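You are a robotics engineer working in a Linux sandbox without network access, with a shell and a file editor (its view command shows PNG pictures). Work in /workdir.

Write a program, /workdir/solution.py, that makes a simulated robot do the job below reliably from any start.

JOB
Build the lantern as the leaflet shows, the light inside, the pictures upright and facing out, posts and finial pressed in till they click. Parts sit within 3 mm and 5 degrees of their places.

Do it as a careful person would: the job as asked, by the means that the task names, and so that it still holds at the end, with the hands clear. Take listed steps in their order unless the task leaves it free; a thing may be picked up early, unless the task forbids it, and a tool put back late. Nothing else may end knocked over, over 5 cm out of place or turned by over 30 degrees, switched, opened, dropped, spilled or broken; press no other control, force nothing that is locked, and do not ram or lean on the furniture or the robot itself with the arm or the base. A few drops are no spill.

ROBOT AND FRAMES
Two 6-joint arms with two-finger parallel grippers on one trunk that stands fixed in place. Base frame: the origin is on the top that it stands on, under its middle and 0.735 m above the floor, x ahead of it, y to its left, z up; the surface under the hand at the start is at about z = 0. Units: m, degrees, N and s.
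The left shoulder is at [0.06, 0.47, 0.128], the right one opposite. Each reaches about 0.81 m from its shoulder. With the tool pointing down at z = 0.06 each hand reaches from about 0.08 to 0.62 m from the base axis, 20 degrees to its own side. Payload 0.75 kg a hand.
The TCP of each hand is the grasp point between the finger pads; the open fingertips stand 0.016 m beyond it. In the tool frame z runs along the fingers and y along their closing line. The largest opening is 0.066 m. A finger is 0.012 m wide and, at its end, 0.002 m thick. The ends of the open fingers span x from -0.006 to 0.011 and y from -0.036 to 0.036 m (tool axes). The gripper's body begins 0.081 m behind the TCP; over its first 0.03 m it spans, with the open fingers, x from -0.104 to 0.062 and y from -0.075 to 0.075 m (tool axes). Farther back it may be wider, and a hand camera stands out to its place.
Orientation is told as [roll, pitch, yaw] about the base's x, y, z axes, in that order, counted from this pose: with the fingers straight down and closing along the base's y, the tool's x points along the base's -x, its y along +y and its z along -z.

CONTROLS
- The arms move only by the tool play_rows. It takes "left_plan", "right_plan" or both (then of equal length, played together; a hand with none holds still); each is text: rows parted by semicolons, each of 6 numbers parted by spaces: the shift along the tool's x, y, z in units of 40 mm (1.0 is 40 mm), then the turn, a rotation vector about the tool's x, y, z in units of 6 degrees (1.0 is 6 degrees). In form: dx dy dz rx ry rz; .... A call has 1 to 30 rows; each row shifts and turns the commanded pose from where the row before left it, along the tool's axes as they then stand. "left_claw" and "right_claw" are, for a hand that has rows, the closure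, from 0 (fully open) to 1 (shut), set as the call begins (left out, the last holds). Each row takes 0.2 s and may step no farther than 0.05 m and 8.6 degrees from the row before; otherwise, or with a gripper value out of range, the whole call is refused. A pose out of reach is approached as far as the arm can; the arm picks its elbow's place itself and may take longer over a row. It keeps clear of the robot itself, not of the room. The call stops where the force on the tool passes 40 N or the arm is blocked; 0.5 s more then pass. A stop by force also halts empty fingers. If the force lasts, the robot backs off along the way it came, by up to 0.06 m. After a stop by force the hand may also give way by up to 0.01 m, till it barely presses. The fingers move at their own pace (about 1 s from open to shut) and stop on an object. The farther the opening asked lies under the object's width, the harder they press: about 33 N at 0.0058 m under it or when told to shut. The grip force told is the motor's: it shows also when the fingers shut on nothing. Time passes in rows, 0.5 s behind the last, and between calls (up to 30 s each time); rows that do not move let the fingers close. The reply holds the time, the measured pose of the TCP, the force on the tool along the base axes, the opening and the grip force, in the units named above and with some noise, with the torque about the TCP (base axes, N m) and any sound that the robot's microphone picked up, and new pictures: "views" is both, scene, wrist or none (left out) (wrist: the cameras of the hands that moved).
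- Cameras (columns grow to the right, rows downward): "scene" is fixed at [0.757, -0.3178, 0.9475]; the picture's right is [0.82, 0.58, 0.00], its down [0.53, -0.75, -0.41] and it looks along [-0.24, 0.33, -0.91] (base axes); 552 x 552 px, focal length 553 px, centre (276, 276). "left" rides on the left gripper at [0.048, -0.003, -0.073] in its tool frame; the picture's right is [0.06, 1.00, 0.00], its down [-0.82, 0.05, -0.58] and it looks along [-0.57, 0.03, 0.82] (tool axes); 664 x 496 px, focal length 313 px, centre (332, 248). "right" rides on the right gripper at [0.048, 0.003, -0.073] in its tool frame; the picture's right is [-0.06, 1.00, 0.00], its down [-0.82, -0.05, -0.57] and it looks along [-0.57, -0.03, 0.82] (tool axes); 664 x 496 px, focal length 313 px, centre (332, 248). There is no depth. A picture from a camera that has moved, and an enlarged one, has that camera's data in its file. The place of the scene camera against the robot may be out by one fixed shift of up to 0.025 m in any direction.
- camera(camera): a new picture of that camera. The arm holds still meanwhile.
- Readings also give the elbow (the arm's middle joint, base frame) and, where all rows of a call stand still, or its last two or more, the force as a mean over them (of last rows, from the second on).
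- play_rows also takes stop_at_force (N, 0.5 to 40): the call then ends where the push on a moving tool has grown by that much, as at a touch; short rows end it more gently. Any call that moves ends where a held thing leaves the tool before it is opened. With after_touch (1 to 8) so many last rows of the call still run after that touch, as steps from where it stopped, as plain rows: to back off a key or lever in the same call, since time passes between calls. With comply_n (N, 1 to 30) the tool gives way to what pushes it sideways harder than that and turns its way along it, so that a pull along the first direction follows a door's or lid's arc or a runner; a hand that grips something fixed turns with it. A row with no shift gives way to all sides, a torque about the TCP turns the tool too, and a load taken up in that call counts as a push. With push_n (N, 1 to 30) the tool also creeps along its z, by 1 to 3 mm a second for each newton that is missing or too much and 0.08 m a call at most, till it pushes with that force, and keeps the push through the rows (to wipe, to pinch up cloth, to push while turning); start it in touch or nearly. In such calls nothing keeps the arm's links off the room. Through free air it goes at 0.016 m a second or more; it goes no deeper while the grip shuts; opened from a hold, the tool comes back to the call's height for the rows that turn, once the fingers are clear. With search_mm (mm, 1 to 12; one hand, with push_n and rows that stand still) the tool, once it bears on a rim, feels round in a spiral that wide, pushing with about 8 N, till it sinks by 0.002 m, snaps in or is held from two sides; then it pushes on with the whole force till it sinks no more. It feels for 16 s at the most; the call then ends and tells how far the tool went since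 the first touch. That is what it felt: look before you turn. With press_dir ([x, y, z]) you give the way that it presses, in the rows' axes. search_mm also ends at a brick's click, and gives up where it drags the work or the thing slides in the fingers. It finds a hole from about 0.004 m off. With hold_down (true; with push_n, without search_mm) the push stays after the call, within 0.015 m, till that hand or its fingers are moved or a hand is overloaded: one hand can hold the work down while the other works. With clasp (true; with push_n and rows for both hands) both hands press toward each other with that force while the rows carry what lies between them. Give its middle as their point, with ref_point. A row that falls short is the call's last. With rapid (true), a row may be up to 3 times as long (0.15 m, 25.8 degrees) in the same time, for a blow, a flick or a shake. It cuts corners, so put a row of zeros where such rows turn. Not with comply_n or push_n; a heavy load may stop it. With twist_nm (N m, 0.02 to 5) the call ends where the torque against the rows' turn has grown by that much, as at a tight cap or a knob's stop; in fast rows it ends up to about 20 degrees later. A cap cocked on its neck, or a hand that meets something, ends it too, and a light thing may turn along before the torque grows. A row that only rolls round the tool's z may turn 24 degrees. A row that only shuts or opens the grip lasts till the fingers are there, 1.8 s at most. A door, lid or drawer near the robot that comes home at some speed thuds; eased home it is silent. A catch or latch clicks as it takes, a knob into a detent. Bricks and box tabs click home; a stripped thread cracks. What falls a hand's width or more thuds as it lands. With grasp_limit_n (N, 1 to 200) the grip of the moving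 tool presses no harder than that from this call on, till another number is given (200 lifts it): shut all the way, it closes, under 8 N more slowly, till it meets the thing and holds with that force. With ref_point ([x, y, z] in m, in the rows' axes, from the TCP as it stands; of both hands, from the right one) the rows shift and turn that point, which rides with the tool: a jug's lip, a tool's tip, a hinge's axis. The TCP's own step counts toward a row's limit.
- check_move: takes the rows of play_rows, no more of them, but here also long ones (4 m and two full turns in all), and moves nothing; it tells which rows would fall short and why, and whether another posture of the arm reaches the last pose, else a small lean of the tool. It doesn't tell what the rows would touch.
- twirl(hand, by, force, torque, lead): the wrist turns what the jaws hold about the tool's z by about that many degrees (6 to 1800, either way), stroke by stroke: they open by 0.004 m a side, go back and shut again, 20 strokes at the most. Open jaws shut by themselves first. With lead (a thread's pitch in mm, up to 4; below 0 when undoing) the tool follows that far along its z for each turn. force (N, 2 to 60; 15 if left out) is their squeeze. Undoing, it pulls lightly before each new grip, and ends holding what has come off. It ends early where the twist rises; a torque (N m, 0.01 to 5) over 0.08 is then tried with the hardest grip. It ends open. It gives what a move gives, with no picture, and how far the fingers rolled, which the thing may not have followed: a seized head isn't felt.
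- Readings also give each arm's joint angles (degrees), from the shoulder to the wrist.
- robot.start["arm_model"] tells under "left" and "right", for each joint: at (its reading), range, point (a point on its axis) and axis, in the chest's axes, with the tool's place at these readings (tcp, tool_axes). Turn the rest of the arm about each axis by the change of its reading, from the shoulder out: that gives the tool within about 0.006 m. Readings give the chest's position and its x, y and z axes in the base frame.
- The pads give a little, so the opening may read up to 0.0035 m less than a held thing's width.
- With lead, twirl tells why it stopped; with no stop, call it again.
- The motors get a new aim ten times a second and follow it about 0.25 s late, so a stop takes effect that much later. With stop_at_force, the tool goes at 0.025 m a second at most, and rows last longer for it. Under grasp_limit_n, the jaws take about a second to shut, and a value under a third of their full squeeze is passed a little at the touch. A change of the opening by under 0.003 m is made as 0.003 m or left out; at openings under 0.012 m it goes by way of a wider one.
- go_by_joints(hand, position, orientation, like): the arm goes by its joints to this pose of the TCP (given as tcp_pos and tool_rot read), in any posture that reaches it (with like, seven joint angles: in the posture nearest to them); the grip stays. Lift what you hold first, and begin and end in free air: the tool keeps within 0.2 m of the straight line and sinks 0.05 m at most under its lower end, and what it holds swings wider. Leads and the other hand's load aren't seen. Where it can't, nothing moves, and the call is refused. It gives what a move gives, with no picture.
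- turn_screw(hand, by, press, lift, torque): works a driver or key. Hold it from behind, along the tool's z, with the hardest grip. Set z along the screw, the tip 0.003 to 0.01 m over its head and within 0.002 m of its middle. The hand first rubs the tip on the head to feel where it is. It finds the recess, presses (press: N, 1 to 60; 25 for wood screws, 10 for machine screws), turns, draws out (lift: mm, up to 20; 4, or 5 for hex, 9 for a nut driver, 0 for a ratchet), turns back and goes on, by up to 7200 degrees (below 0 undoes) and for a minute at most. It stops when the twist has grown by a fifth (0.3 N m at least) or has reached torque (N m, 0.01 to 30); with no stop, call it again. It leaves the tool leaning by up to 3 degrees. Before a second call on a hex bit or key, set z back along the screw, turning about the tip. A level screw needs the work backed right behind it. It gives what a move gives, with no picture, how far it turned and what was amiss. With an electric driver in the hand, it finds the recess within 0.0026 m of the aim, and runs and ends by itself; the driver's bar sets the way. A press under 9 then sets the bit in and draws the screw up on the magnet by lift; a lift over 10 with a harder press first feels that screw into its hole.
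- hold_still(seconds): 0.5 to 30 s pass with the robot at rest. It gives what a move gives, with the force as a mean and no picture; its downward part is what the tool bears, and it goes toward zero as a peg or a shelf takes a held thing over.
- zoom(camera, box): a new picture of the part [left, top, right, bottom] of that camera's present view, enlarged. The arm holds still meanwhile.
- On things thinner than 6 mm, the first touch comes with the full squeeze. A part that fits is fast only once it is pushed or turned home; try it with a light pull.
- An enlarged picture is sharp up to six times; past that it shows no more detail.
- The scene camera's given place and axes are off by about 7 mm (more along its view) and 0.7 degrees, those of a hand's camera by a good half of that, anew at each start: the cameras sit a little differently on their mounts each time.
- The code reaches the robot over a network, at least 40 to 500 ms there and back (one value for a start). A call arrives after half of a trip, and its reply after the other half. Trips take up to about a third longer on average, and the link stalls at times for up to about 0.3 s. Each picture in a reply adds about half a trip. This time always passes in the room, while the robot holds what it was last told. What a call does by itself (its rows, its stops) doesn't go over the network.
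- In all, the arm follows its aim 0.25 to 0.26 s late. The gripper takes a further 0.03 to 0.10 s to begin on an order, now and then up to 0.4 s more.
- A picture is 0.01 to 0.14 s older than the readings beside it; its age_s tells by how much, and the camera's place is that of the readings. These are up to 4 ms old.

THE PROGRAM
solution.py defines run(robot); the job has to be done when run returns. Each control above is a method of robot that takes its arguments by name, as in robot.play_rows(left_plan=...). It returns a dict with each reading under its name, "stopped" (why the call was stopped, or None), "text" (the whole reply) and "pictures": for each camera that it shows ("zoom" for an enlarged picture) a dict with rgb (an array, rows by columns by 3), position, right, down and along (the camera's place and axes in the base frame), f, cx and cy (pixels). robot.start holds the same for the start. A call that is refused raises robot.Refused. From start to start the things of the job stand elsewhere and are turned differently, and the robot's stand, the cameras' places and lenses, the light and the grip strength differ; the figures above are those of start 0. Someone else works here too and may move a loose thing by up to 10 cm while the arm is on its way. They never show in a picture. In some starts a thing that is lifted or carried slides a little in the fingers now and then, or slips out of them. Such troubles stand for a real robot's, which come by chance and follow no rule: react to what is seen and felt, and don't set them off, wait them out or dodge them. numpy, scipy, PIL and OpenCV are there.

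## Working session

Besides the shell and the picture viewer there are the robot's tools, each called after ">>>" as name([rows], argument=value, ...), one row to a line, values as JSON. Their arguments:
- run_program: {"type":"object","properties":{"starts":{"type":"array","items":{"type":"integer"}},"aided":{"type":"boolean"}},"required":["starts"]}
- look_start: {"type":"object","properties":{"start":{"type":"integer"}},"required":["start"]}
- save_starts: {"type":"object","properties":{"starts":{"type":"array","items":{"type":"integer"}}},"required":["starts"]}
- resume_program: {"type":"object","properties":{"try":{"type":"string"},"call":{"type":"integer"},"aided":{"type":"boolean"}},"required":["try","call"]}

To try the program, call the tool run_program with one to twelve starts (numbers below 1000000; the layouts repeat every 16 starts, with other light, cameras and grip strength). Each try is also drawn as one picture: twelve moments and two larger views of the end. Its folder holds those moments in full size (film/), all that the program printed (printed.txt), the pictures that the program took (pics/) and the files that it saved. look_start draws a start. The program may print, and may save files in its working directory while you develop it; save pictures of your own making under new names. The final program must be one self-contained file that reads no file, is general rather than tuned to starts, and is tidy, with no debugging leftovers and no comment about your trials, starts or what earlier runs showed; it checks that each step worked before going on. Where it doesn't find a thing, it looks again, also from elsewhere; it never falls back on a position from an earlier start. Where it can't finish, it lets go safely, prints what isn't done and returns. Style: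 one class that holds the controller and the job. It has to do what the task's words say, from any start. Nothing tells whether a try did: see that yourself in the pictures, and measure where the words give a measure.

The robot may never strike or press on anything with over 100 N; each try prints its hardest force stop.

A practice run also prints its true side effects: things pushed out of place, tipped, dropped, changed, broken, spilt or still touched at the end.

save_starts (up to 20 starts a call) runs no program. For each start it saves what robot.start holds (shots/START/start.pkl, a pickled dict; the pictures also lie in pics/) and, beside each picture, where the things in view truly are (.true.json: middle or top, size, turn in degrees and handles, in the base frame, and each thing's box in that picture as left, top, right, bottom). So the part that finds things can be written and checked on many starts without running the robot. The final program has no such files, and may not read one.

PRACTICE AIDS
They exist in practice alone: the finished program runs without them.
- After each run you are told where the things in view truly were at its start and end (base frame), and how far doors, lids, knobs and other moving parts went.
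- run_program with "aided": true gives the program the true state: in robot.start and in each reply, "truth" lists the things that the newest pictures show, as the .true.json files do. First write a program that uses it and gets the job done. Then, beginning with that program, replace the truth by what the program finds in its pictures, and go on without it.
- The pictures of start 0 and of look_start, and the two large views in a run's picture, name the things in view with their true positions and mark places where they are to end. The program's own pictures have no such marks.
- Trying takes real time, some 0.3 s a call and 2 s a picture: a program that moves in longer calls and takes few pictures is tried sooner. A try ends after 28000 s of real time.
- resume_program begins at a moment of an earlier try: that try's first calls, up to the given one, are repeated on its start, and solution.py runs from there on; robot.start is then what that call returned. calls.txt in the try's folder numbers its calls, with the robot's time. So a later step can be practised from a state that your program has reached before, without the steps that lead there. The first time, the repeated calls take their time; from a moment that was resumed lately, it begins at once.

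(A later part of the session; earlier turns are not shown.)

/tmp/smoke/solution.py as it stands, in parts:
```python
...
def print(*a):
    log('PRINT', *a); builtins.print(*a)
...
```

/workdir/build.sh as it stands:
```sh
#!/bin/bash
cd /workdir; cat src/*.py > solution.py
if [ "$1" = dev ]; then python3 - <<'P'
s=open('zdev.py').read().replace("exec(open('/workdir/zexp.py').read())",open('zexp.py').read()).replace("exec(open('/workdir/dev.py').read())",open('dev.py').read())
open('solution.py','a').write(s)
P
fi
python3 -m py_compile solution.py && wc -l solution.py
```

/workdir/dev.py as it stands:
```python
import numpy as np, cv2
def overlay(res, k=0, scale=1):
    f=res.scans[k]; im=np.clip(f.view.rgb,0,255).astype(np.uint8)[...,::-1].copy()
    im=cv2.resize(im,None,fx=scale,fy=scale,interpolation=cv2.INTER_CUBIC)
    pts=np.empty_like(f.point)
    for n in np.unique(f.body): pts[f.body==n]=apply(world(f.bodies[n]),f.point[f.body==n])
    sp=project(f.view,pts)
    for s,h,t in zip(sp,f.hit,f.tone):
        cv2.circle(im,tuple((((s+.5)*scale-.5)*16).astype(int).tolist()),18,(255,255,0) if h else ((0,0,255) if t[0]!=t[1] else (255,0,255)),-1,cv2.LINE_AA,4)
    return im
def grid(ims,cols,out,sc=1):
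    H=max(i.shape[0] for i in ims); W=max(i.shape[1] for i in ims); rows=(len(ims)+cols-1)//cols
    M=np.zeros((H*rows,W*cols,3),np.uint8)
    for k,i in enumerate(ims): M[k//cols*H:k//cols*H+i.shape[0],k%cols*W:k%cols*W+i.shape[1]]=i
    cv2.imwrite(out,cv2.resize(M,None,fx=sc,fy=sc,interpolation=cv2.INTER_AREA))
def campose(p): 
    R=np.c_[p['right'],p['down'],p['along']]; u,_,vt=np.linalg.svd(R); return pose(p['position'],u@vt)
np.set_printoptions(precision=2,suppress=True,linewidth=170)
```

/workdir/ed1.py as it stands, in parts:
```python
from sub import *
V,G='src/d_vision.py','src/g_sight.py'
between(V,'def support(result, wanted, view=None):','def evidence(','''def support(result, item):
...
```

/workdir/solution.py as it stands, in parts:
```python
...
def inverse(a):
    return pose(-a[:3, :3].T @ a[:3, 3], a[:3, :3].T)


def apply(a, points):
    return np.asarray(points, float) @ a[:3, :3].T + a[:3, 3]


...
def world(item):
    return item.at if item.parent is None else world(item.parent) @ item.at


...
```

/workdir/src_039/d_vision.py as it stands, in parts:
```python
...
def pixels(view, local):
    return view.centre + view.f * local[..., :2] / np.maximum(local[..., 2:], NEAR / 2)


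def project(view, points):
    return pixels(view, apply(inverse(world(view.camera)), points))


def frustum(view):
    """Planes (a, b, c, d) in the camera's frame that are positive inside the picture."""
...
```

```bash
cd /workdir && sed -n 1561,1850p solution.py
```

```text
        bodies, part.tracked = self.bodies(), True
        lock_on(views, bodies, part, [doubt(part, *each) for each in STRAYS[:2]], part.good)
        share, length = glance(views, bodies, part)
        part.lost = not sure(part, share * (length > HIDDEN))
        part.seated = parent is self.base and not part.lost and self.sits(part)

    def scene_views(self):
        middle = self.board.at[:3, 3]
        return [self.snap(self.scene, middle + (0, side * 0.22, 0), 0.3) for side in (-1, 1)]

    def search_views(self):
        """Ever more views of the table: as it is, with the arms out of the way, then from the hands."""
        yield from self.scene_views()
        for arm in self.arms:
            self.park(arm)
        yield from self.scene_views()
        for out, ahead in itertools.product((0.26, 0.08), (0.1, -0.1)):
            for arm in self.arms:
                self.watch(arm, apply(self.board.at, (ahead, np.sign(arm.shoulder[1]) * out, 0)))
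                yield self.snap(arm.camera)

    def in_place(self, part):
        """Whether the scene camera leaves the part where the model has it."""
        share, length = glance(self.close_ups(part, [self.scene]), self.bodies(), part)
        return length < 15 or share > 0.45

    def review(self):
        """Checks that the loose things still lie where the model has them, and looks for those that do not."""
        for part in (self.base, self.puck, self.roof, self.finial):
            if part.parent is self.board and not part.lost:
                part.lost = not self.in_place(part)
        for part in (self.base, *self.parts):
            for parent, at in self.haunts(part):
                if part.lost:
                    self.retrace(part, parent, at)
            if part.lost:
                self.spot(part, self.search_views())
        for part in (self.base, *self.parts):
            if not part.studied:
                self.study(part)

    # ------------------------------------------------------------ choosing how to hold a part

    def leaving(self, space, tool):
        """The cost and the shift by which the open hand comes and goes: along the fingers, or else straight up."""
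        for extra, shift in ((0, -tool[:3, 2] * BACK), (1, Z * BACK)):
            cost = extra + 0.2 * sum(self.cost(space, shifted(tool, shift * share)) for share in (0.5, 1))
            if cost < np.inf:
                return cost, shift
        return np.inf, -tool[:3, 2] * BACK

    def visit_cost(self, space, tool, rise):
        """The cost of a tool pose with its ways in and out, empty and laden."""
        total = self.cost(space, tool)
        if total < np.inf:
            total += 0.7 * self.cost(space, shifted(tool, Z * rise))
        return total + self.leaving(space, tool)[0] if total < np.inf else total

    def space_round(self, arm, part, opening):
        """The room for a hand that opens or shuts round a part, the other arm aside."""
        space = self.space(arm, [part], part.width + opening, held=False, others=[])
        space.balls = np.vstack([space.balls, *finger_pair(part.width)])
        return space

    def grips(self, part):
        """The grips of both hands in which nothing but the fingertips comes near the part."""
        boxes, balls = boxes_of([node(part.name, np.eye(4), boxes=part.boxes)]), hand_balls(part.width + OPENING)
        return [(arm, dislike, grip) for dislike, grip in GRIPS[part.name] for arm in self.arms
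                if gaps(placed(grip, balls), boxes, table=False).min() > 0.5 * MM]

    def holds(self, part, at, opening, grips=None, rise=LIFT):
        """The ways to hold a part at a pose, best first; `grips` are (arm, cost so far, tool pose on the part)."""
        spaces = {arm.name: self.space_round(arm, part, opening) for arm in self.arms}
        alike = [at @ pose(rot=about_z(2 * np.pi * k / part.turns)) for k in range(part.turns)]
        found = []
        for arm, so_far, grip in sorted(self.grips(part) if grips is None else grips, key=lambda g: g[1]):
            if any(so_far > hold.cost + 4 for hold in found):
                break
            cost, turned = min(((self.visit_cost(spaces[arm.name], p @ grip, rise), p) for p in alike),
                               key=FIRST)
            if cost < np.inf:
                found.append(SimpleNamespace(cost=cost + so_far, arm=arm, grip=grip, at=turned, then=None))
        return sorted(found, key=COST)

    def endings(self, part, seat, grips=None):
        """The ways to hold a part that bring it into a seat of the base."""
        short = SLIDE if part.name == "panel" else 0
        return self.holds(part, shifted(world(self.base) @ seat, Z * short), RELEASE, grips, part.entry + HOVER - short)

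    def beginnings(self, part, onward=None):
        """The ways to hold a part where it is now, or those of them that are among the onward ones."""
        holder = self.holder(part)
        if holder:
            return [SimpleNamespace(cost=0, arm=holder, grip=inverse(part.at), at=world(part), then=None)]
        return self.holds(part, world(part), OPENING, onward and [(h.arm, h.cost, h.grip) for h in onward])

    def holder(self, part):
        return next((arm for arm in self.arms if arm.held is part), None)

    def stages(self, part):
        """Poses on free patches of the board, in which the part could be laid down to be gripped anew."""
        boxes, (tilt, height, *_) = self.space(self.arms[0], without=[part, self.board]).boxes, part.rests[0]
        grid = itertools.product(np.arange(-0.11, 0.12, 0.03), np.arange(-0.26, 0.27, 0.03), [(height + 2) * MM])
        spots = apply(self.board.at, list(grid))
        room = gaps(np.c_[spots, np.zeros(len(spots))], boxes, table=False) - part.radius
        order = np.argsort(cdist(spots, [arm.shoulder for arm in self.arms]).min(axis=1) - 10 * np.minimum(room, 0.035))
        chosen = []
        for spot in spots[order][room[order] > min(0.012, room.max() - 0.005)]:
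            if all(np.linalg.norm(spot - other) > 0.08 for other in chosen):
                chosen.append(spot)
        poses = [pose(spot, about_z(yaw * DEG) @ about_y(tilt * DEG)) @ pose(-part.middle)
                 for spot in chosen[:8] for yaw in (ALL_ROUND if tilt else [0])]
        balls = part_balls(part)
        return [at for at in poses if gaps(placed(at, balls), boxes, table=False).min() > 3 * MM]

    def by_stage(self, part, firsts, stages):
        """Holds that lay the part down at one of the stages, (pose, cost from there on); `then` is that pose."""
        ways = []
        for stage, onward in stages:
            for laid in self.holds(part, stage, RELEASE, [(h.arm, h.cost, h.grip) for h in firsts[:6]])[:1]:
                first = next(h for h in firsts if h.grip is laid.grip and h.arm is laid.arm)
                ways.append(changed(first, cost=laid.cost + onward + DETOUR, then=laid.at))
        return sorted(ways, key=COST)

    def rated(self, part, stages, endings):
        """The best few stages, each with the cost of bringing the part on from there."""
        grips = [(h.arm, h.cost, h.grip) for h in endings[:10]]
        rated = [(stage, hold.cost) for stage in stages for hold in self.holds(part, stage, OPENING, grips)[:1]]
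        return sorted(rated, key=lambda pair: pair[1])[:24]

    def by_hand(self, part, firsts, onward):
        """Holds from which the other hand can take the part over in an onward hold; `then` is that hold."""
        balls, ways = np.vstack([hand_balls(part.width + OPENING), PALM_BALLS - (0, 0, BACK, 0)]), []
        taken = [(hold, placed(hold.grip, balls)) for hold in sorted(onward, key=COST)]
        for first in firsts:
            giver, best = placed(first.grip, balls), None
            for hold, taker in taken:
                if best and best[0] <= hold.cost:
                    break
                if hold.arm is not first.arm and first.grip[:3, 2] @ hold.grip[:3, 2] < 0.6:
                    apart = gap_between(giver, taker)
                    cost = hold.cost + 2 * np.clip(1 - (apart - 0.014) / 0.012, 0, 1) ** 2
                    if apart > 0.014 and not (best and best[0] <= cost):
                        best = cost, hold
            if best:
                ways.append(changed(first, cost=first.cost + best[0] + DETOUR, then=best[1]))
        return sorted(ways, key=COST)

    def plan(self, part, seat):
        """The first hold of the best way to bring a part into a seat, or None."""
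        endings, holder = self.endings(part, seat), self.holder(part)
        if holder:
            ways = self.endings(part, seat, [(holder, 0, inverse(part.at))])
        else:
            ways = self.beginnings(part, endings) if endings else []
        if not ways or ways[0].cost > (PLAIN + 2 * DETOUR if holder else PLAIN):
            firsts = self.beginnings(part)
            if part.name in HANDED_OVER:
                anyhow = [SimpleNamespace(cost=cost, arm=arm, grip=grip) for arm, cost, grip in self.grips(part)[::3]]
                ways += self.by_hand(part, firsts, endings + self.by_hand(part, anyhow, endings))
            elif firsts:
                ways += self.by_stage(part, firsts, self.rated(part, self.stages(part), endings))
        return min(ways, key=COST, default=None)

    def meeting(self, giver, taker, grip):
        """A pose in the air at which one hand can take a part, in this grip, from the other."""
        part, tries = giver.held, []
        grips = (giver, inverse(part.at)), (taker, grip)
        places = self.dice.uniform((0.36, -0.1, 0.18), (0.52, 0.1, 0.32), (6000, 3))
        for place, rot in zip(places, Rotation.random(len(places), random_state=0).as_matrix()):
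            at = pose(place, rot) @ pose(-part.middle)
            qs = [joints_for(arm.shoulder, at @ on_part) for arm, on_part in grips]
            if all(in_range(q, 6 * DEG) for q in qs):
                rising = sum((1 + (at @ on_part)[2, 2]) ** 2 for _, on_part in grips)
                tries.append((sum(strain(q) + 0.5 * span(arm.q, q) for q, (arm, _) in zip(qs, grips)) + rising, at))
        for _, at in sorted(tries, key=FIRST)[:200]:
            poses = [(arm, at @ on_part @ pose(-Z * back)) for arm, on_part in grips for back in (0, BACK)]
            links = [self.filled(arm, tool)[-10:] for arm, tool in poses[::2]]
            costs = (self.cost(self.space(arm, others=[]), tool, 0.03, 0.04) for arm, tool in poses)
            if gap_between(*links) > 0.03 and all(cost < 3 for cost in costs):
                return at
        raise RuntimeError("the hands cannot meet")

    # ------------------------------------------------------------ taking and letting go

    @staticmethod
    def hang(part, parent):
        part.at, part.parent = inverse(world(parent)) @ world(part), parent

    def reach_for(self, arm, part, grip):
        """Brings the open fingers round a part, by sight."""
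        tool, giver = world(part) @ grip, self.holder(part)
        away = self.leaving(self.space_round(arm, part, OPENING), tool)[1]
        if not giver:
            self.make_way(arm, [tool, shifted(tool, away), shifted(tool, Z * LIFT)])
        self.claw(arm, part.width + OPENING)
        self.travel(arm, shifted(tool, away))
        cameras, part.tracked = self.all_cameras() if giver else [arm.camera, self.scene], True
        strays = SLIDES if giver else LEANS if part.name == "panel" else STRAYS
        for share, doubts in ((0.35, strays), (0, [(0.7, 1), (2, 3)])):
            seen = self.sees(part, self.close_ups(part, cameras), doubts)
            if not giver and (not seen or np.linalg.norm((world(part) @ grip - tool)[:3, 3]) > 0.012):
                part.lost = not seen
                raise RuntimeError(f"the {part.name} is not where it was")
            self.glide(arm, shifted(world(part) @ grip, away * share))
        for _ in range(2):
            if np.linalg.norm((world(part) @ grip - arm.tool.at)[:3, 3]) > 1.3 * MM:
                self.glide(arm, world(part) @ grip)

    @staticmethod
    def gripped(arm, part):
        return max(part.width - 5 * MM, 1 * MM) < arm.gap < part.width + 3 * MM

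    def close_on(self, arm, part, grip):
        """Shuts the fingers, and hangs the part on the hand if they have stopped at its width."""
        self.rest(arm)
        self.claw(arm, 0)
        if not self.gripped(arm, part):
            self.withdraw(arm, part, OPENING)
            part.lost = part.parent is self.board
            raise RuntimeError(f"the fingers missed the {part.name}")
        self.hang(part, arm.tool)
        part.at = shifted(part.at, -Y * apply(part.at @ grip, PINCH)[1])
        arm.held = part

    def withdraw(self, arm, part, opening):
        self.claw(arm, part.width + opening)
        self.glide(arm, shifted(arm.tool.at, self.leaving(self.space_round(arm, part, opening), arm.tool.at)[1]))

    def feel_hold(self, arm):
        """Tells from the opening of the fingers whether the part is still between them."""
        part = arm.held
        if not self.gripped(arm, part):
            self.hang(part, self.board)
            arm.held, part.lost = None, True
        return not part.lost

    def check_hold(self, arm, cameras, point=None):
        """Measures how a part lies in the hand; it may have slid, or slipped out."""
        part = arm.held
        views = self.close_ups(part, cameras, point)
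        if not self.feel_hold(arm):
            raise RuntimeError(f"the {part.name} has left the hand")
        self.sees(part, views, SLIDES)

    def lift(self, arm):
        """Raises the held part till it is out of whatever it stood in."""
        balls, boxes, rise = placed(world(arm.held), part_balls(arm.held)), self.space(arm).boxes, LIFT
        while rise < 0.12 and gaps(balls + (0, 0, rise - 0.01, 0), boxes).min() < 0:
            rise += 0.01
        self.glide(arm, shifted(arm.tool.at, Z * rise), step=0.008)

    def take(self, arm, part, grip):
        self.reach_for(arm, part, grip)
        self.close_on(arm, part, grip)
        self.lift(arm)
        self.check_hold(arm, [arm.camera, self.scene])

    def let_go(self, arm, parent=None):
        part, arm.held = arm.held, None
        part.seated = parent is self.base
        if parent:
            self.hang(part, parent)
        self.rest(arm)
        self.withdraw(arm, part, RELEASE)

    def hand_over(self, giver, taker, grip):
        part = giver.held
        tool = self.meeting(giver, taker, grip) @ inverse(part.at)
        self.make_way(giver, [tool])
        self.travel(giver, tool)
        self.rest(giver)
        self.check_hold(giver, [giver.camera, self.scene])
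        self.reach_for(taker, part, grip)
        self.close_on(taker, part, grip)
        self.let_go(giver)
        self.check_hold(taker, self.all_cameras())

    def lay_down(self, arm, at):
        part = arm.held
        tool = at @ inverse(part.at)
        self.make_way(arm, [tool, tool @ pose(-Z * BACK), shifted(tool, Z * LIFT)])
        self.travel(arm, shifted(tool, Z * LIFT))
        for height, step in ((0.01, 0.012), (0, 0.004)):
            self.check_hold(arm, [arm.camera, self.scene])
            self.glide(arm, shifted(at, Z * height) @ inverse(part.at), step, free=height > 0)
        self.let_go(arm, self.board)

    def set_aside(self, arm, stages=()):
        """Lays what the hand holds at the best of these rated stages, or else on any free patch of the board."""
```

```bash
cd /workdir && sed -n 1851,2116p solution.py
```

```text
        part, holds = arm.held, self.beginnings(arm.held)
        ways = self.by_stage(part, holds, stages) or self.by_stage(part, holds, [(at, 0) for at in self.stages(part)])
        if not ways:
            self.daring = min(self.daring + 2 * MM, DARING)
            raise RuntimeError(f"there is no room to put the {part.name} down")
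        self.lay_down(arm, ways[0].then)

    def fetch(self, part, seat):
        """Gets the part into a hand that can bring it to the seat; returns that hand and the seat as turned for it."""
        for _ in range(6):
            hold, holder = self.plan(part, seat), self.holder(part)
            if hold is None:
                self.daring, part.lost = min(self.daring + 2 * MM, DARING), part.parent is self.board
                raise RuntimeError(f"no grip brings the {part.name} to its place")
            if not holder:
                self.take(hold.arm, part, inverse(world(part)) @ hold.at @ hold.grip)
            elif hold.then is None:
                return holder, pose(seat[:3, 3], world(self.base)[:3, :3].T @ hold.at[:3, :3])
            elif part.name in HANDED_OVER:
                self.hand_over(holder, hold.then.arm, hold.then.grip)
            else:
                self.lay_down(holder, hold.then)
                self.review()
        raise RuntimeError(f"the {part.name} does not lie well in the hand")

    # ------------------------------------------------------------ setting a part in its seat

    def tool_for(self, arm, at):
        """The tool pose that has the held part at a pose on the base."""
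        return world(self.base) @ at @ inverse(arm.held.at)

    def off_seat(self, part, seat):
        """How far a part is from a pose on the base: shift and turn, in that pose's axes."""
        return step_between(np.eye(4), inverse(world(self.base) @ seat) @ world(part))

    def gauge(self, arm, at):
        """Looks at the foot of the held part with all cameras, and tells how far it is from a pose on the base."""
        self.check_hold(arm, self.all_cameras(), np.zeros(3))
        return self.off_seat(arm.held, at)

    def carry(self, arm, seat):
        """Carries the held part over its seat, with the other hand watching."""
        part = arm.held
        over, entering = (self.tool_for(arm, shifted(seat, Z * height)) for height in (part.entry + HOVER, part.entry))
        focus = apply(world(self.base), seat[:3, 3] + Z * part.entry)
        self.watch(self.other(arm), focus, [over, entering, entering @ pose(-Z * BACK)])
        self.travel(arm, over)
        self.gauge(arm, seat)

    def enter(self, arm, poses):
        """Rehearses the descent to the first of these poses on the base, then makes it and goes on through the rest."""
        for rehearsal in range(5):
            self.land(arm, self.tool_for(arm, poses[0]))
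            if np.linalg.norm(self.gauge(arm, poses[0]) * (1, 1, 0.3, 0.02, 0.02, 0.02)) < (0.5 + 0.4 * rehearsal) * MM:
                break
        self.base.cov = self.base.cov + doubt(self.base, *JOLT)
        self.land(arm, self.tool_for(arm, poses[0]), [self.tool_for(arm, at) for at in poses[1:]])

    def set_in(self, arm, seat):
        """Lowers the held part into its seat, and presses a post or the finial till it clicks."""
        part = arm.held
        self.enter(arm, [shifted(seat, Z * height) for height in np.arange(part.entry + 0.004, -0.002, -0.002)])
        for force in (2, 6, 12, 18):
            self.press(arm, [force])
            off = self.gauge(arm, seat)
            if not 3 * MM < off[2] < part.entry - 1.5 * MM or np.linalg.norm(off[:2]) > 1.5 * MM:
                break
        if not part.clicked and (off[2] > part.entry - 3.5 * MM or np.linalg.norm(off[:2]) > 3 * MM):
            raise RuntimeError(f"the {part.name} caught on the rim")
        if part.name in CLICKING and not part.clicked:
            self.press(arm, range(12, part.push + 1, 4))
        self.let_go(arm, self.base)

    def slide_in(self, arm, seat):
        """Sets one corner of a panel into a groove, leans on that post till the other is in, and lets it down."""
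        part = arm.held
        side = np.sign(apply(inverse(part.at), -Z * HAND)[1])
        corner, poses = Y * side * PANEL_SIZE[1] / 2 * MM, []
        for depth, inward, slant in PANEL_ENTRY:
            at = pose(corner + Z * (part.entry - depth * MM) - Y * side * inward * MM, turn(-X * side * slant * DEG))
            poses.append(seat @ at @ pose(-corner))
        self.enter(arm, poses)
        off = self.gauge(arm, seat)
        if off[2] + abs(off[3]) * PANEL_SIZE[1] / 2 * MM > part.entry - 3 * MM or abs(off[0]) > 2 * MM:
            raise RuntimeError("the panel caught on a post")
        for height in (0.055, SLIDE):
            self.glide(arm, self.tool_for(arm, shifted(seat, Z * height)), step=0.005, free=False)
        self.let_go(arm, self.base)

    def sits(self, part):
        off = self.off_seat(part, part.seat)
        return np.linalg.norm(off[:3] * (1, 1, 0.5)) < 2.5 * MM and np.linalg.norm(off[3:5]) < 4 * DEG

    def inspect(self, part):
        """Checks that a part which was let go in its seat sits there."""
        self.base.cov = self.base.cov + doubt(self.base, *JOLT)
        part.parent, part.at = self.base, part.seat
        seen = self.sees(part, self.close_ups(part, self.all_cameras()), SEATINGS)
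        if not (part.clicked or seen and self.sits(part)):
            part.seated, part.lost = False, not seen
            raise RuntimeError(f"the {part.name} does not sit in its place")
        part.at = part.seat

    def press_home(self, part):
        """Takes a post by its pin or the finial by its ball, so that the fingers cannot slide down, and presses."""
        grips = [(arm, leaning(tilt), over_ledge(part.ledge, tilt))
                 for tilt in range(-90, 91, 10) for arm in self.arms]
        for hold in self.holds(part, world(part), OPENING, grips)[:1]:
            self.reach_for(hold.arm, part, inverse(world(part)) @ hold.at @ hold.grip)
            self.rest(hold.arm)
            try:
                self.claw(hold.arm, 0)
                self.press(hold.arm, (10, 20, 26, 31, 36, 44))
            finally:
                self.withdraw(hold.arm, part, RELEASE)

    def install(self, part, seat):
        """Brings a part into a seat of the base, and checks that it sits there."""
        self.fitting = part
        if part.lost or self.base.lost:
            raise RuntimeError(f"the {part.name if part.lost else 'base'} is not to be found")
        if not part.seated:
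            arm, part.seat = self.fetch(part, seat)
            self.carry(arm, part.seat)
            (self.slide_in if part.name == "panel" else self.set_in)(arm, part.seat)
        self.inspect(part)
        if part.name in CLICKING and not part.clicked:
            self.press_home(part)
            self.inspect(part)
            if not part.clicked:
                raise RuntimeError(f"the {part.name} has not clicked")

    # ------------------------------------------------------------ the job

    def recover(self):
        """After a setback, gets the hands clear of everything."""
        self.shunned += [self.heading] if self.heading else []
        for arm in self.arms:
            if arm.held and arm.held.clicked:
                self.let_go(arm, self.base)
            elif arm.held and self.feel_hold(arm) and world(arm.held)[2, 3] < 0.18:
                self.lift(arm)
        for arm in self.arms:
            if not arm.held:
                self.park(arm)

    def persist(self, step, *arguments):
        """Carries out a step, looking round before each try; tells whether it worked."""
        self.heading, self.shunned, self.daring = None, [], 0.0
        for attempt in range(TRIES):
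            try:
                if attempt:
                    with contextlib.suppress(*SETBACKS):
                        self.recover()
                self.review()
                step(*arguments)
                return True
            except SETBACKS as setback:
                print(f"Setback: {setback}.")
        return False

    def survey(self):
        """Draws the arms back, and finds the kit, the hands and the loose parts."""
        for arm in self.arms:
            self.jump(arm, joints_for(arm.shoulder, shifted(arm.read, Z * 0.015)))
            self.drive(arm, arm.q + np.outer(eased(12), joints_for(arm.shoulder, self.parking(arm)) - arm.q))
            self.rest(arm)
            self.calibrate_camera(arm)
        if not any(self.find_kit() for _ in range(3)):
            raise RuntimeError("the kit is not to be seen")
        for panel in self.panels:
            self.find_panel(panel)
        views = self.scene_views()
        for part in (self.roof, self.puck, self.finial):
            self.spot(part, views)
        with contextlib.suppress(*SETBACKS):
            self.find_hands()

    def steps(self):
        """The leaflet's steps: parts that are alike, and their seats on the base."""
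        return [([self.puck], [pose(-Z * 10 * MM)]),
                (self.posts, [pose(np.r_[corner, 0] * MM) for corner in CORNERS]),
                (self.panels, [pose(rot=about_z(k * np.pi / 2)) @ pose(X * PITCH * MM) for k in range(4)]),
                ([self.roof], [pose(Z * POST_BODY * MM)]),
                ([self.finial], [pose(Z * (POST_BODY + ROOF_TOP + 0.7) * MM)])]

    def next_pair(self, parts, seats):
        """The number of the seat that is hardest to fill, and the part that suits it best."""
        if len(parts) == 1:
            return 0, parts[0]
        costs = np.array([[getattr(self.plan(part, seat), "cost", 99) for part in parts] for seat in seats])
        hardest = costs.min(axis=1).argmax()
        return hardest, parts[costs[hardest].argmin()]

    @contextlib.contextmanager
    def imagined(self, steps):
        """For a while, has the model as it will be after these steps."""
        kept = [(part, part.parent, part.at) for part in self.parts]
        for parts, seats in steps:
            for part, seat in zip(parts, seats):
                part.parent, part.at = self.base, seat
        yield
        for part, parent, at in kept:
            part.parent, part.at = parent, at

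    def keep_in_reach(self):
        """Moves the finial to a better place now, if the lantern would be in the way of taking it at the end."""
        *earlier, ((part,), (seat,)) = self.steps()
        if self.holder(part):
            self.set_aside(self.holder(part))
        if part.lost:
            return
        stages = self.stages(part)
        with self.imagined(earlier):
            later = getattr(self.plan(part, seat), "cost", np.inf)
            stages = [] if later < 2 * PLAIN else self.rated(part, stages, self.endings(part, seat))
        ways = self.by_stage(part, self.beginnings(part), stages) if stages else []
        if ways and ways[0].cost + 2 < later:
            arm = ways[0].arm
            self.take(arm, part, inverse(world(part)) @ ways[0].at @ ways[0].grip)
            self.set_aside(arm, stages)

    def assemble(self):
        self.survey()
        for parts, seats in self.steps():
            if parts[0].name in ("post", "roof"):
                self.persist(self.keep_in_reach)
            while seats:
                number, part = self.next_pair([part for part in parts if not part.seated], seats)
                if not self.persist(self.install, part, seats.pop(number)) and not part.seated:
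                    raise RuntimeError(f"the {part.name} could not be put in")

    def stand_clear(self):
        """Puts down whatever is still held, and draws both arms back."""
        for arm in self.arms:
            for _ in range(3):
                with contextlib.suppress(*SETBACKS):
                    self.recover()
                    if arm.held:
                        self.set_aside(arm)
                    self.park(arm)
                    break

    def fault(self, part):
        """What is amiss with a part at the end, if anything."""
        if not (part.seated and self.in_place(part)):
            return f"{part.name} not in place"
        if part.name in CLICKING and not part.clicked:
            return f"{part.name} not clicked"
        return None

    def build(self):
        """Does the job, and says how it ended."""
        try:
            self.assemble()
        except SETBACKS as failure:
            print(f"Giving up: {failure}.")
        if self.things:
            self.stand_clear()
        faults = Counter(filter(None, map(self.fault, self.parts)))
        undone = ", ".join(f"{count} x {fault}" for fault, count in faults.items())
        print(f"Not done: {undone}." if undone else "The lantern is built.")


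def run(robot):
    LanternBuilder(robot).build()
```

```bash
cd /workdir && python3 - <<'P'
import glob,re
fs=sorted(glob.glob('src/*.py'))
for i,f in enumerate(fs):
    s=open(f).read().strip('\n')
    nxt=open(fs[i+1]).read().lstrip('\n') if i+1<len(fs) else None
    tail='\n' if nxt is None else ('\n\n' if nxt.startswith(' ') else '\n\n\n')
    open(f,'w').write(s+tail)
P
./build.sh && python3 - <<'P'
import re
s=open('/workdir/solution.py').read()
print('4+ newlines:',len(re.findall(r'\n{4,}',s)))
for m in re.finditer(r'(\n+)( *)# -{20,} (.*)',s): print(len(m.group(1)),len(m.group(2)),m.group(3))
# unused names
import ast
t=ast.parse(s)
defs=[n.name for n in ast.walk(t) if isinstance(n,ast.FunctionDef)]
for n in t.body:
    if isinstance(n,ast.Assign):
        defs+= [x.id for tg in n.targets for x in ast.walk(tg) if isinstance(x,ast.Name)]
print([d for d in defs if len(re.findall(r'\b'+d+r'\b',s))<2])
P
python3 -m pyflakes solution.py 2>&1 | head; cp solution.py solution_040.py
```

```text
2116 solution.py
4+ newlines: 0
3 0 poses
3 0 solid models (mm)
3 0 the kit (mm)
3 0 the gripper (mm, tool frame)
3 0 fitting models to pictures
3 0 the arm
3 0 learning an arm's errors
3 0 the controller and the job
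2 4 readings
2 4 moving the joints
2 4 keeping clear
2 4 looking
2 4 watching with a free hand
2 4 finding the kit
2 4 finding loose parts
2 4 choosing how to hold a part
2 4 taking and letting go
2 4 setting a part in its seat
2 4 the job
['project', '__init__']
python3.13: No module named pyflakes
```

```bash
cd /workdir && python3 - <<'P'
s=open('src/d_vision.py').read()
old='''def project(view, points):
    return pixels(view, apply(inverse(world(view.camera)), points))


'''
assert old in s
open('src/d_vision.py','w').write(s.replace(old,''))
d=open('dev.py').read()
open('dev.py','w').write(d+'\n\n'+old.rstrip('\n')+'\n')
P
./build.sh && grep -n "project" solution.py; cp solution.py solution_040.py; python3 -c "import solution; print('ok')"
```

```text
2112 solution.py
ok
```

>>> run_program(starts=[200,201,202,203,204,205,206,207,208,209,210,211])

```text
start 200: the program ran to its end; ended at 1269 s after 638 calls; force stops 1, the hardest at 41 N; side effects: none; picture: runs/040_start200/film.png
truly, at the start (base frame, m): light puck middle [0.522, -0.355, 0.028], turned -38.0 degrees; picture panel middle [0.557, 0.058, 0.051], turned 90.0 degrees; picture panel middle [0.557, 0.16, 0.051], turned 90.0 degrees; picture panel middle [0.472, 0.058, 0.051], turned 90.0 degrees; picture panel middle [0.472, 0.16, 0.051], turned 90.0 degrees; lantern roof middle [0.38, -0.265, 0.03], turned 90.0 degrees; corner post middle [0.555, -0.195, 0.061], turned 90.0 degrees; corner post middle [0.555, -0.265, 0.061], turned 90.0 degrees; corner post middle [0.477, -0.195, 0.061], turned 90.0 degrees; corner post middle [0.477, -0.265, 0.061], turned 90.0 degrees; finial middle [0.421, -0.149, 0.02], turned -98.0 degrees; leaflet middle [0.162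, -0.059, 0.133], turned 89.0 degrees; lantern base middle [0.47, -0.07, 0.02], turned 90.0 degrees; lantern kit board middle [0.47, -0.07, 0.013], turned 90.0 degrees
truly, at the end (base frame, m): picture panel middle [0.464, -0.035, 0.069], turned -179.0 degrees; picture panel middle [0.504, -0.073, 0.069], turned 91.0 degrees; picture panel middle [0.466, -0.111, 0.069], turned 1.0 degrees; picture panel middle [0.428, -0.074, 0.069], turned -89.0 degrees; lantern roof middle [0.466, -0.073, 0.128], turned -89.0 degrees; corner post middle [0.427, -0.036, 0.068], turned -179.0 degrees; corner post middle [0.429, -0.112, 0.068], turned 92.0 degrees; corner post middle [0.503, -0.034, 0.068], turned 1.0 degrees; corner post middle [0.505, -0.11, 0.068], turned -179.0 degrees; finial middle [0.466, -0.073, 0.156], turned -124.0 degrees
The lantern is built.

start 201: the program ran to its end; ended at 1109 s after 659 calls; force stops 0; side effects: none; picture: runs/040_start201/film.png
truly, at the start (base frame, m): light puck middle [0.359, 0.003, 0.028], turned 102.0 degrees; picture panel middle [0.557, 0.058, 0.051], turned 90.0 degrees; picture panel middle [0.557, 0.16, 0.051], turned 90.0 degrees; picture panel middle [0.472, 0.058, 0.051], turned 90.0 degrees; picture panel middle [0.472, 0.16, 0.051], turned 90.0 degrees; lantern roof middle [0.543, -0.346, 0.03], turned 2.0 degrees; corner post middle [0.555, -0.195, 0.061], turned 90.0 degrees; corner post middle [0.555, -0.265, 0.061], turned 90.0 degrees; corner post middle [0.477, -0.195, 0.061], turned 90.0 degrees; corner post middle [0.477, -0.265, 0.061], turned 90.0 degrees; finial middle [0.652, 0.122, 0.009], turned 174.0 degrees; leaflet middle [0.194, -0.042, 0.133], turned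 88.0 degrees; lantern base middle [0.47, -0.07, 0.02], turned 90.0 degrees; lantern kit board middle [0.47, -0.07, 0.013], turned 90.0 degrees
truly, at the end (base frame, m): picture panel middle [0.462, -0.035, 0.069], turned -178.0 degrees; picture panel middle [0.502, -0.071, 0.069], turned 92.0 degrees; lantern roof middle [0.464, -0.072, 0.128], turned 92.0 degrees; corner post middle [0.425, -0.036, 0.068], turned -178.0 degrees; corner post middle [0.427, -0.112, 0.068], turned 92.0 degrees; corner post middle [0.501, -0.034, 0.068], turned 1.0 degrees; corner post middle [0.503, -0.11, 0.068], turned -178.0 degrees; finial middle [0.464, -0.072, 0.156], turned -65.0 degrees
The lantern is built.

start 202: the program ran to its end; ended at 1146 s after 682 calls; force stops 0; side effects: none; picture: runs/040_start202/film.png
truly, at the start (base frame, m): light puck middle [0.356, -0.009, 0.028], turned -139.0 degrees; picture panel middle [0.557, 0.058, 0.051], turned 90.0 degrees; picture panel middle [0.557, 0.16, 0.051], turned 90.0 degrees; picture panel middle [0.472, 0.058, 0.051], turned 90.0 degrees; picture panel middle [0.472, 0.16, 0.051], turned 90.0 degrees; lantern roof middle [0.469, -0.359, 0.03], turned 172.0 degrees; corner post middle [0.555, -0.195, 0.061], turned 90.0 degrees; corner post middle [0.555, -0.265, 0.061], turned 90.0 degrees; corner post middle [0.477, -0.195, 0.061], turned 90.0 degrees; corner post middle [0.477, -0.265, 0.061], turned 90.0 degrees; finial middle [0.641, -0.054, 0.009], turned 120.0 degrees; leaflet middle [0.179, -0.045, 0.133], turned 89.0 degrees; lantern base middle [0.47, -0.07, 0.02], turned 90.0 degrees; lantern kit board middle [0.47, -0.07, 0.013], turned 90.0 degrees
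truly, at the end (base frame, m): picture panel middle [0.505, -0.07, 0.069], turned 92.0 degrees; picture panel middle [0.465, -0.034, 0.069], turned -178.0 degrees; picture panel middle [0.468, -0.11, 0.069], turned 2.0 degrees; lantern roof middle [0.466, -0.072, 0.128], turned 2.0 degrees; corner post middle [0.506, -0.108, 0.068], turned 92.0 degrees; corner post middle [0.43, -0.111, 0.068], turned 92.0 degrees; corner post middle [0.503, -0.032, 0.068], turned 3.0 degrees; corner post middle [0.427, -0.035, 0.068], turned -178.0 degrees; finial middle [0.466, -0.072, 0.156], turned -82.0 degrees
Setback: no grip brings the finial to its place.
The lantern is built.

start 203: the program ran to its end; ended at 1430 s after 733 calls; force stops 0; side effects: none; picture: runs/040_start203/film.png
truly, at the start (base frame, m): light puck middle [0.606, 0.1, 0.028], turned -15.0 degrees; picture panel middle [0.557, 0.108, 0.051], turned 90.0 degrees; picture panel middle [0.557, 0.21, 0.051], turned 90.0 degrees; picture panel middle [0.472, 0.108, 0.051], turned 90.0 degrees; picture panel middle [0.472, 0.21, 0.051], turned 90.0 degrees; lantern roof middle [0.388, -0.181, 0.03], turned -72.0 degrees; corner post middle [0.555, -0.145, 0.061], turned 90.0 degrees; corner post middle [0.555, -0.215, 0.061], turned 90.0 degrees; corner post middle [0.477, -0.145, 0.061], turned 90.0 degrees; corner post middle [0.477, -0.215, 0.061], turned 90.0 degrees; finial middle [0.393, 0.262, 0.02], turned -65.0 degrees; lantern base middle [0.47, -0.02, 0.02], turned 90.0 degrees; leaflet middle [0.165, -0.039, 0.133], turned 93.0 degrees; lantern kit board middle [0.47, -0.02, 0.013], turned 90.0 degrees
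truly, at the end (base frame, m): picture panel middle [0.496, -0.025, 0.069], turned 90.0 degrees; lantern roof middle [0.459, -0.026, 0.128], turned 1.0 degrees; corner post middle [0.496, -0.064, 0.068], turned 93.0 degrees; corner post middle [0.42, -0.065, 0.068], turned 91.0 degrees; corner post middle [0.495, 0.012, 0.068], turned 91.0 degrees; corner post middle [0.419, 0.011, 0.068], turned 90.0 degrees; finial middle [0.459, -0.026, 0.156], turned 121.0 degrees
Setback: the panel caught on a post.
The lantern is built.

start 204: the program ran to its end; ended at 1137 s after 680 calls; force stops 0; side effects: none; picture: runs/040_start204/film.png
truly, at the start (base frame, m): light puck middle [0.376, 0.109, 0.028], turned -75.0 degrees; picture panel middle [0.557, 0.058, 0.051], turned 90.0 degrees; picture panel middle [0.557, 0.16, 0.051], turned 90.0 degrees; picture panel middle [0.472, 0.058, 0.051], turned 90.0 degrees; picture panel middle [0.472, 0.16, 0.051], turned 90.0 degrees; lantern roof middle [0.479, -0.364, 0.03], turned -70.0 degrees; corner post middle [0.555, -0.195, 0.061], turned 90.0 degrees; corner post middle [0.555, -0.265, 0.061], turned 90.0 degrees; corner post middle [0.477, -0.195, 0.061], turned 90.0 degrees; corner post middle [0.477, -0.265, 0.061], turned 90.0 degrees; finial middle [0.609, 0.111, 0.02], turned -106.0 degrees; leaflet middle [0.187, -0.064, 0.133], turned 93.0 degrees; lantern base middle [0.47, -0.07, 0.02], turned 90.0 degrees; lantern kit board middle [0.47, -0.07, 0.013], turned 90.0 degrees
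truly, at the end (base frame, m): picture panel middle [0.467, -0.035, 0.069], turned -178.0 degrees; picture panel middle [0.506, -0.072, 0.069], turned 92.0 degrees; picture panel middle [0.43, -0.074, 0.069], turned -88.0 degrees; lantern roof middle [0.469, -0.073, 0.128], turned 92.0 degrees; corner post middle [0.507, -0.11, 0.068], turned 92.0 degrees; corner post middle [0.432, -0.112, 0.068], turned 92.0 degrees; corner post middle [0.505, -0.034, 0.068], turned 92.0 degrees; corner post middle [0.429, -0.036, 0.068], turned -178.0 degrees; finial middle [0.469, -0.073, 0.156], turned -6.0 degrees
Setback: the finial is not where it was.
The lantern is built.

start 205: the program ran to its end; ended at 1000 s after 671 calls; force stops 1, the hardest at 40 N; side effects: none; picture: runs/040_start205/film.png
truly, at the start (base frame, m): light puck middle [0.582, -0.079, 0.028], turned -105.0 degrees; picture panel middle [0.557, 0.058, 0.051], turned 90.0 degrees; picture panel middle [0.557, 0.16, 0.051], turned 90.0 degrees; picture panel middle [0.472, 0.058, 0.051], turned 90.0 degrees; picture panel middle [0.472, 0.16, 0.051], turned 90.0 degrees; lantern roof middle [0.374, -0.223, 0.03], turned 10.0 degrees; corner post middle [0.555, -0.195, 0.061], turned 90.0 degrees; corner post middle [0.555, -0.265, 0.061], turned 90.0 degrees; corner post middle [0.477, -0.195, 0.061], turned 90.0 degrees; corner post middle [0.477, -0.265, 0.061], turned 90.0 degrees; finial middle [0.526, 0.107, 0.02], turned -78.0 degrees
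truly, at the end (base frame, m): picture panel middle [0.462, -0.037, 0.069], turned -179.0 degrees; picture panel middle [0.501, -0.075, 0.069], turned 91.0 degrees; lantern roof middle [0.462, -0.076, 0.128], turned 91.0 degrees; corner post middle [0.424, -0.038, 0.068], turned -179.0 degrees; corner post middle [0.425, -0.114, 0.068], turned 91.0 degrees; corner post middle [0.5, -0.037, 0.068], turned 91.0 degrees; corner post middle [0.501, -0.113, 0.068], turned -179.0 degrees; finial middle [0.462, -0.076, 0.156], turned 112.0 degrees
Setback: the finial has not clicked.
The lantern is built.

start 206: the program ran to its end; ended at 871 s after 636 calls; force stops 0; side effects: none; picture: runs/040_start206/film.png
truly, at the start (base frame, m): light puck middle [0.399, 0.12, 0.028], turned -9.0 degrees; picture panel middle [0.557, 0.058, 0.051], turned 90.0 degrees; picture panel middle [0.557, 0.16, 0.051], turned 90.0 degrees; picture panel middle [0.472, 0.058, 0.051], turned 90.0 degrees; picture panel middle [0.472, 0.16, 0.051], turned 90.0 degrees; lantern roof middle [0.362, -0.251, 0.03], turned 1.0 degrees; corner post middle [0.555, -0.195, 0.061], turned 90.0 degrees; corner post middle [0.555, -0.265, 0.061], turned 90.0 degrees; corner post middle [0.477, -0.195, 0.061], turned 90.0 degrees; corner post middle [0.477, -0.265, 0.061], turned 90.0 degrees; finial middle [0.505, 0.242, 0.011], turned 94.0 degrees; leaflet middle [0.187, -0.071, 0.133], turned 87.0 degrees; lantern base middle [0.47, -0.07, 0.02], turned 90.0 degrees; lantern kit board middle [0.47, -0.07, 0.013], turned 90.0 degrees
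truly, at the end (base frame, m): picture panel middle [0.505, -0.071, 0.069], turned 92.0 degrees; picture panel middle [0.468, -0.11, 0.069], turned 2.0 degrees; picture panel middle [0.429, -0.073, 0.069], turned -88.0 degrees; lantern roof middle [0.468, -0.072, 0.128], turned -178.0 degrees; corner post middle [0.428, -0.035, 0.068], turned -178.0 degrees; corner post middle [0.43, -0.111, 0.068], turned 92.0 degrees; corner post middle [0.504, -0.033, 0.068], turned 92.0 degrees; corner post middle [0.506, -0.109, 0.068], turned 92.0 degrees; finial middle [0.468, -0.072, 0.156], turned 147.0 degrees
The lantern is built.

start 207: the program ran to its end; ended at 1236 s after 630 calls; force stops 0; side effects: none; picture: runs/040_start207/film.png
truly, at the start (base frame, m): light puck middle [0.631, -0.028, 0.024], turned -178.0 degrees; picture panel middle [0.557, 0.058, 0.051], turned 90.0 degrees; picture panel middle [0.557, 0.16, 0.051], turned 90.0 degrees; picture panel middle [0.472, 0.058, 0.051], turned 90.0 degrees; picture panel middle [0.472, 0.16, 0.051], turned 90.0 degrees; lantern roof middle [0.522, -0.352, 0.03], turned -16.0 degrees; corner post middle [0.555, -0.195, 0.061], turned 90.0 degrees; corner post middle [0.555, -0.265, 0.061], turned 90.0 degrees; corner post middle [0.477, -0.195, 0.061], turned 90.0 degrees; corner post middle [0.477, -0.265, 0.061], turned 90.0 degrees; finial middle [0.561, 0.225, 0.02], turned -155.0 degrees; leaflet middle [0.178, -0.08, 0.133], turned 95.0 degrees; lantern base middle [0.47, -0.07, 0.02], turned 90.0 degrees; lantern kit board middle [0.47, -0.07, 0.013], turned 90.0 degrees
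truly, at the end (base frame, m): picture panel middle [0.463, -0.039, 0.069], turned -178.0 degrees; picture panel middle [0.502, -0.076, 0.069], turned 93.0 degrees; lantern roof middle [0.465, -0.077, 0.128], turned 93.0 degrees; corner post middle [0.425, -0.041, 0.068], turned -178.0 degrees; corner post middle [0.428, -0.117, 0.068], turned 93.0 degrees; corner post middle [0.501, -0.037, 0.068], turned 92.0 degrees; corner post middle [0.504, -0.113, 0.068], turned -176.0 degrees; finial middle [0.465, -0.077, 0.156], turned 78.0 degrees
The lantern is built.

start 208: the program ran to its end; ended at 985 s after 683 calls; force stops 0; side effects: none; picture: runs/040_start208/film.png
truly, at the start (base frame, m): light puck middle [0.58, -0.067, 0.028], turned 23.0 degrees; picture panel middle [0.557, 0.058, 0.051], turned 90.0 degrees; picture panel middle [0.557, 0.16, 0.051], turned 90.0 degrees; picture panel middle [0.472, 0.058, 0.051], turned 90.0 degrees; picture panel middle [0.472, 0.16, 0.051], turned 90.0 degrees; lantern roof middle [0.389, -0.36, 0.03], turned -33.0 degrees; corner post middle [0.555, -0.195, 0.061], turned 90.0 degrees; corner post middle [0.555, -0.265, 0.061], turned 90.0 degrees; corner post middle [0.477, -0.195, 0.061], turned 90.0 degrees; corner post middle [0.477, -0.265, 0.061], turned 90.0 degrees; finial middle [0.479, 0.244, 0.012], turned 75.0 degrees; leaflet middle [0.2, -0.1, 0.133], turned 90.0 degrees; lantern base middle [0.47, -0.07, 0.02], turned 90.0 degrees; lantern kit board middle [0.47, -0.07, 0.013], turned 90.0 degrees
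truly, at the end (base frame, m): picture panel middle [0.504, -0.071, 0.069], turned 92.0 degrees; picture panel middle [0.465, -0.034, 0.069], turned -179.0 degrees; picture panel middle [0.466, -0.109, 0.069], turned 1.0 degrees; lantern roof middle [0.465, -0.072, 0.128], turned 91.0 degrees; corner post middle [0.427, -0.034, 0.068], turned -179.0 degrees; corner post middle [0.429, -0.11, 0.068], turned 91.0 degrees; corner post middle [0.503, -0.033, 0.068], turned 91.0 degrees; corner post middle [0.505, -0.109, 0.068], turned -179.0 degrees; finial middle [0.465, -0.072, 0.156], turned 167.0 degrees; leaflet middle [0.2, -0.1, 0.133], turned 90.0 degrees
The lantern is built.

start 209: the program ran to its end; ended at 1219 s after 700 calls; force stops 0; side effects: none; picture: runs/040_start209/film.png
truly, at the start (base frame, m): light puck middle [0.647, 0.041, 0.017], turned 152.0 degrees; picture panel middle [0.557, 0.008, 0.051], turned 90.0 degrees; picture panel middle [0.557, 0.11, 0.051], turned 90.0 degrees; picture panel middle [0.472, 0.008, 0.051], turned 90.0 degrees; picture panel middle [0.472, 0.11, 0.051], turned 90.0 degrees; lantern roof middle [0.38, -0.315, 0.03], turned 90.0 degrees; corner post middle [0.555, -0.245, 0.061], turned 90.0 degrees; corner post middle [0.555, -0.315, 0.061], turned 90.0 degrees; corner post middle [0.477, -0.245, 0.061], turned 90.0 degrees; corner post middle [0.477, -0.315, 0.061], turned 90.0 degrees; finial middle [0.431, -0.218, 0.02], turned -33.0 degrees; leaflet middle [0.186, -0.109, 0.133], turned 91.0 degrees; lantern base middle [0.47, -0.12, 0.02], turned 90.0 degrees; lantern kit board middle [0.47, -0.12, 0.013], turned 90.0 degrees
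truly, at the end (base frame, m): picture panel middle [0.467, -0.159, 0.069], turned 1.0 degrees; picture panel middle [0.429, -0.121, 0.069], turned -89.0 degrees; picture panel middle [0.465, -0.083, 0.069], turned -179.0 degrees; picture panel middle [0.504, -0.12, 0.069], turned 91.0 degrees; lantern roof middle [0.467, -0.12, 0.128], turned -89.0 degrees; corner post middle [0.505, -0.158, 0.068], turned 90.0 degrees; corner post middle [0.429, -0.159, 0.068], turned 91.0 degrees; corner post middle [0.504, -0.082, 0.068], turned 90.0 degrees; corner post middle [0.428, -0.083, 0.068], turned 1.0 degrees; finial middle [0.467, -0.12, 0.156], turned -52.0 degrees; lantern base middle [0.466, -0.121, 0.02], turned 91.0 degrees; leaflet middle [0.186, -0.109, 0.133], turned 91.0 degrees; lantern kit board middle [0.47, -0.12, 0.013], turned 90.0 degrees
Setback: the right arm was stopped in row 6 (right hand): the held thing left the tool; the commanded pose is now the measured one.
The lantern is built.

start 210: the program ran to its end; ended at 1259 s after 643 calls; force stops 0; side effects: none; picture: runs/040_start210/film.png
truly, at the start (base frame, m): light puck middle [0.638, -0.032, 0.023], turned -43.0 degrees; picture panel middle [0.557, 0.058, 0.051], turned 90.0 degrees; picture panel middle [0.557, 0.16, 0.051], turned 90.0 degrees; picture panel middle [0.472, 0.058, 0.051], turned 90.0 degrees; picture panel middle [0.472, 0.16, 0.051], turned 90.0 degrees; lantern roof middle [0.38, -0.265, 0.03], turned 90.0 degrees; corner post middle [0.555, -0.195, 0.061], turned 90.0 degrees; corner post middle [0.555, -0.265, 0.061], turned 90.0 degrees; corner post middle [0.477, -0.195, 0.061], turned 90.0 degrees; corner post middle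 [0.477, -0.265, 0.061], turned 90.0 degrees; finial middle [0.337, 0.089, 0.02], turned -74.0 degrees; leaflet middle [0.166, -0.08, 0.133], turned 92.0 degrees; lantern base middle [0.47, -0.07, 0.02], turned 90.0 degrees; lantern kit board middle [0.47, -0.07, 0.013], turned 90.0 degrees
truly, at the end (base frame, m): picture panel middle [0.506, -0.07, 0.069], turned 91.0 degrees; lantern roof middle [0.468, -0.07, 0.128], turned -89.0 degrees; corner post middle [0.506, -0.108, 0.068], turned 91.0 degrees; corner post middle [0.43, -0.109, 0.068], turned 91.0 degrees; corner post middle [0.506, -0.032, 0.068], turned 91.0 degrees; corner post middle [0.43, -0.033, 0.068], turned -89.0 degrees; finial middle [0.468, -0.07, 0.156], turned 162.0 degrees
The lantern is built.

start 211: the program ran to its end; ended at 1188 s after 688 calls; force stops 0; side effects: none; picture: runs/040_start211/film.png
truly, at the start (base frame, m): light puck middle [0.592, -0.068, 0.028], turned 162.0 degrees; picture panel middle [0.557, 0.058, 0.051], turned 90.0 degrees; picture panel middle [0.557, 0.16, 0.051], turned 90.0 degrees; picture panel middle [0.472, 0.058, 0.051], turned 90.0 degrees; picture panel middle [0.472, 0.16, 0.051], turned 90.0 degrees; lantern roof middle [0.498, -0.361, 0.03], turned -155.0 degrees; corner post middle [0.555, -0.195, 0.061], turned 90.0 degrees; corner post middle [0.555, -0.265, 0.061], turned 90.0 degrees; corner post middle [0.477, -0.195, 0.061], turned 90.0 degrees; corner post middle [0.477, -0.265, 0.061], turned 90.0 degrees; finial middle [0.393, 0.225, 0.02], turned 132.0 degrees; leaflet middle [0.174, -0.084, 0.133], turned 88.0 degrees; lantern base middle [0.47, -0.07, 0.02], turned 90.0 degrees; lantern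 kit board middle [0.47, -0.07, 0.013], turned 90.0 degrees
truly, at the end (base frame, m): picture panel middle [0.506, -0.071, 0.069], turned 90.0 degrees; lantern roof middle [0.467, -0.07, 0.128], turned -90.0 degrees; corner post middle [0.429, -0.109, 0.068], turned 90.0 degrees; corner post middle [0.505, -0.109, 0.068], turned 90.0 degrees; corner post middle [0.506, -0.033, 0.068], turned 90.0 degrees; corner post middle [0.43, -0.033, 0.068], turned 180.0 degrees; finial middle [0.467, -0.07, 0.156], turned 15.0 degrees
Setback: the left arm was stopped in row 6 (left hand): the held thing left the tool; the commanded pose is now the measured one.
The lantern is built.
```

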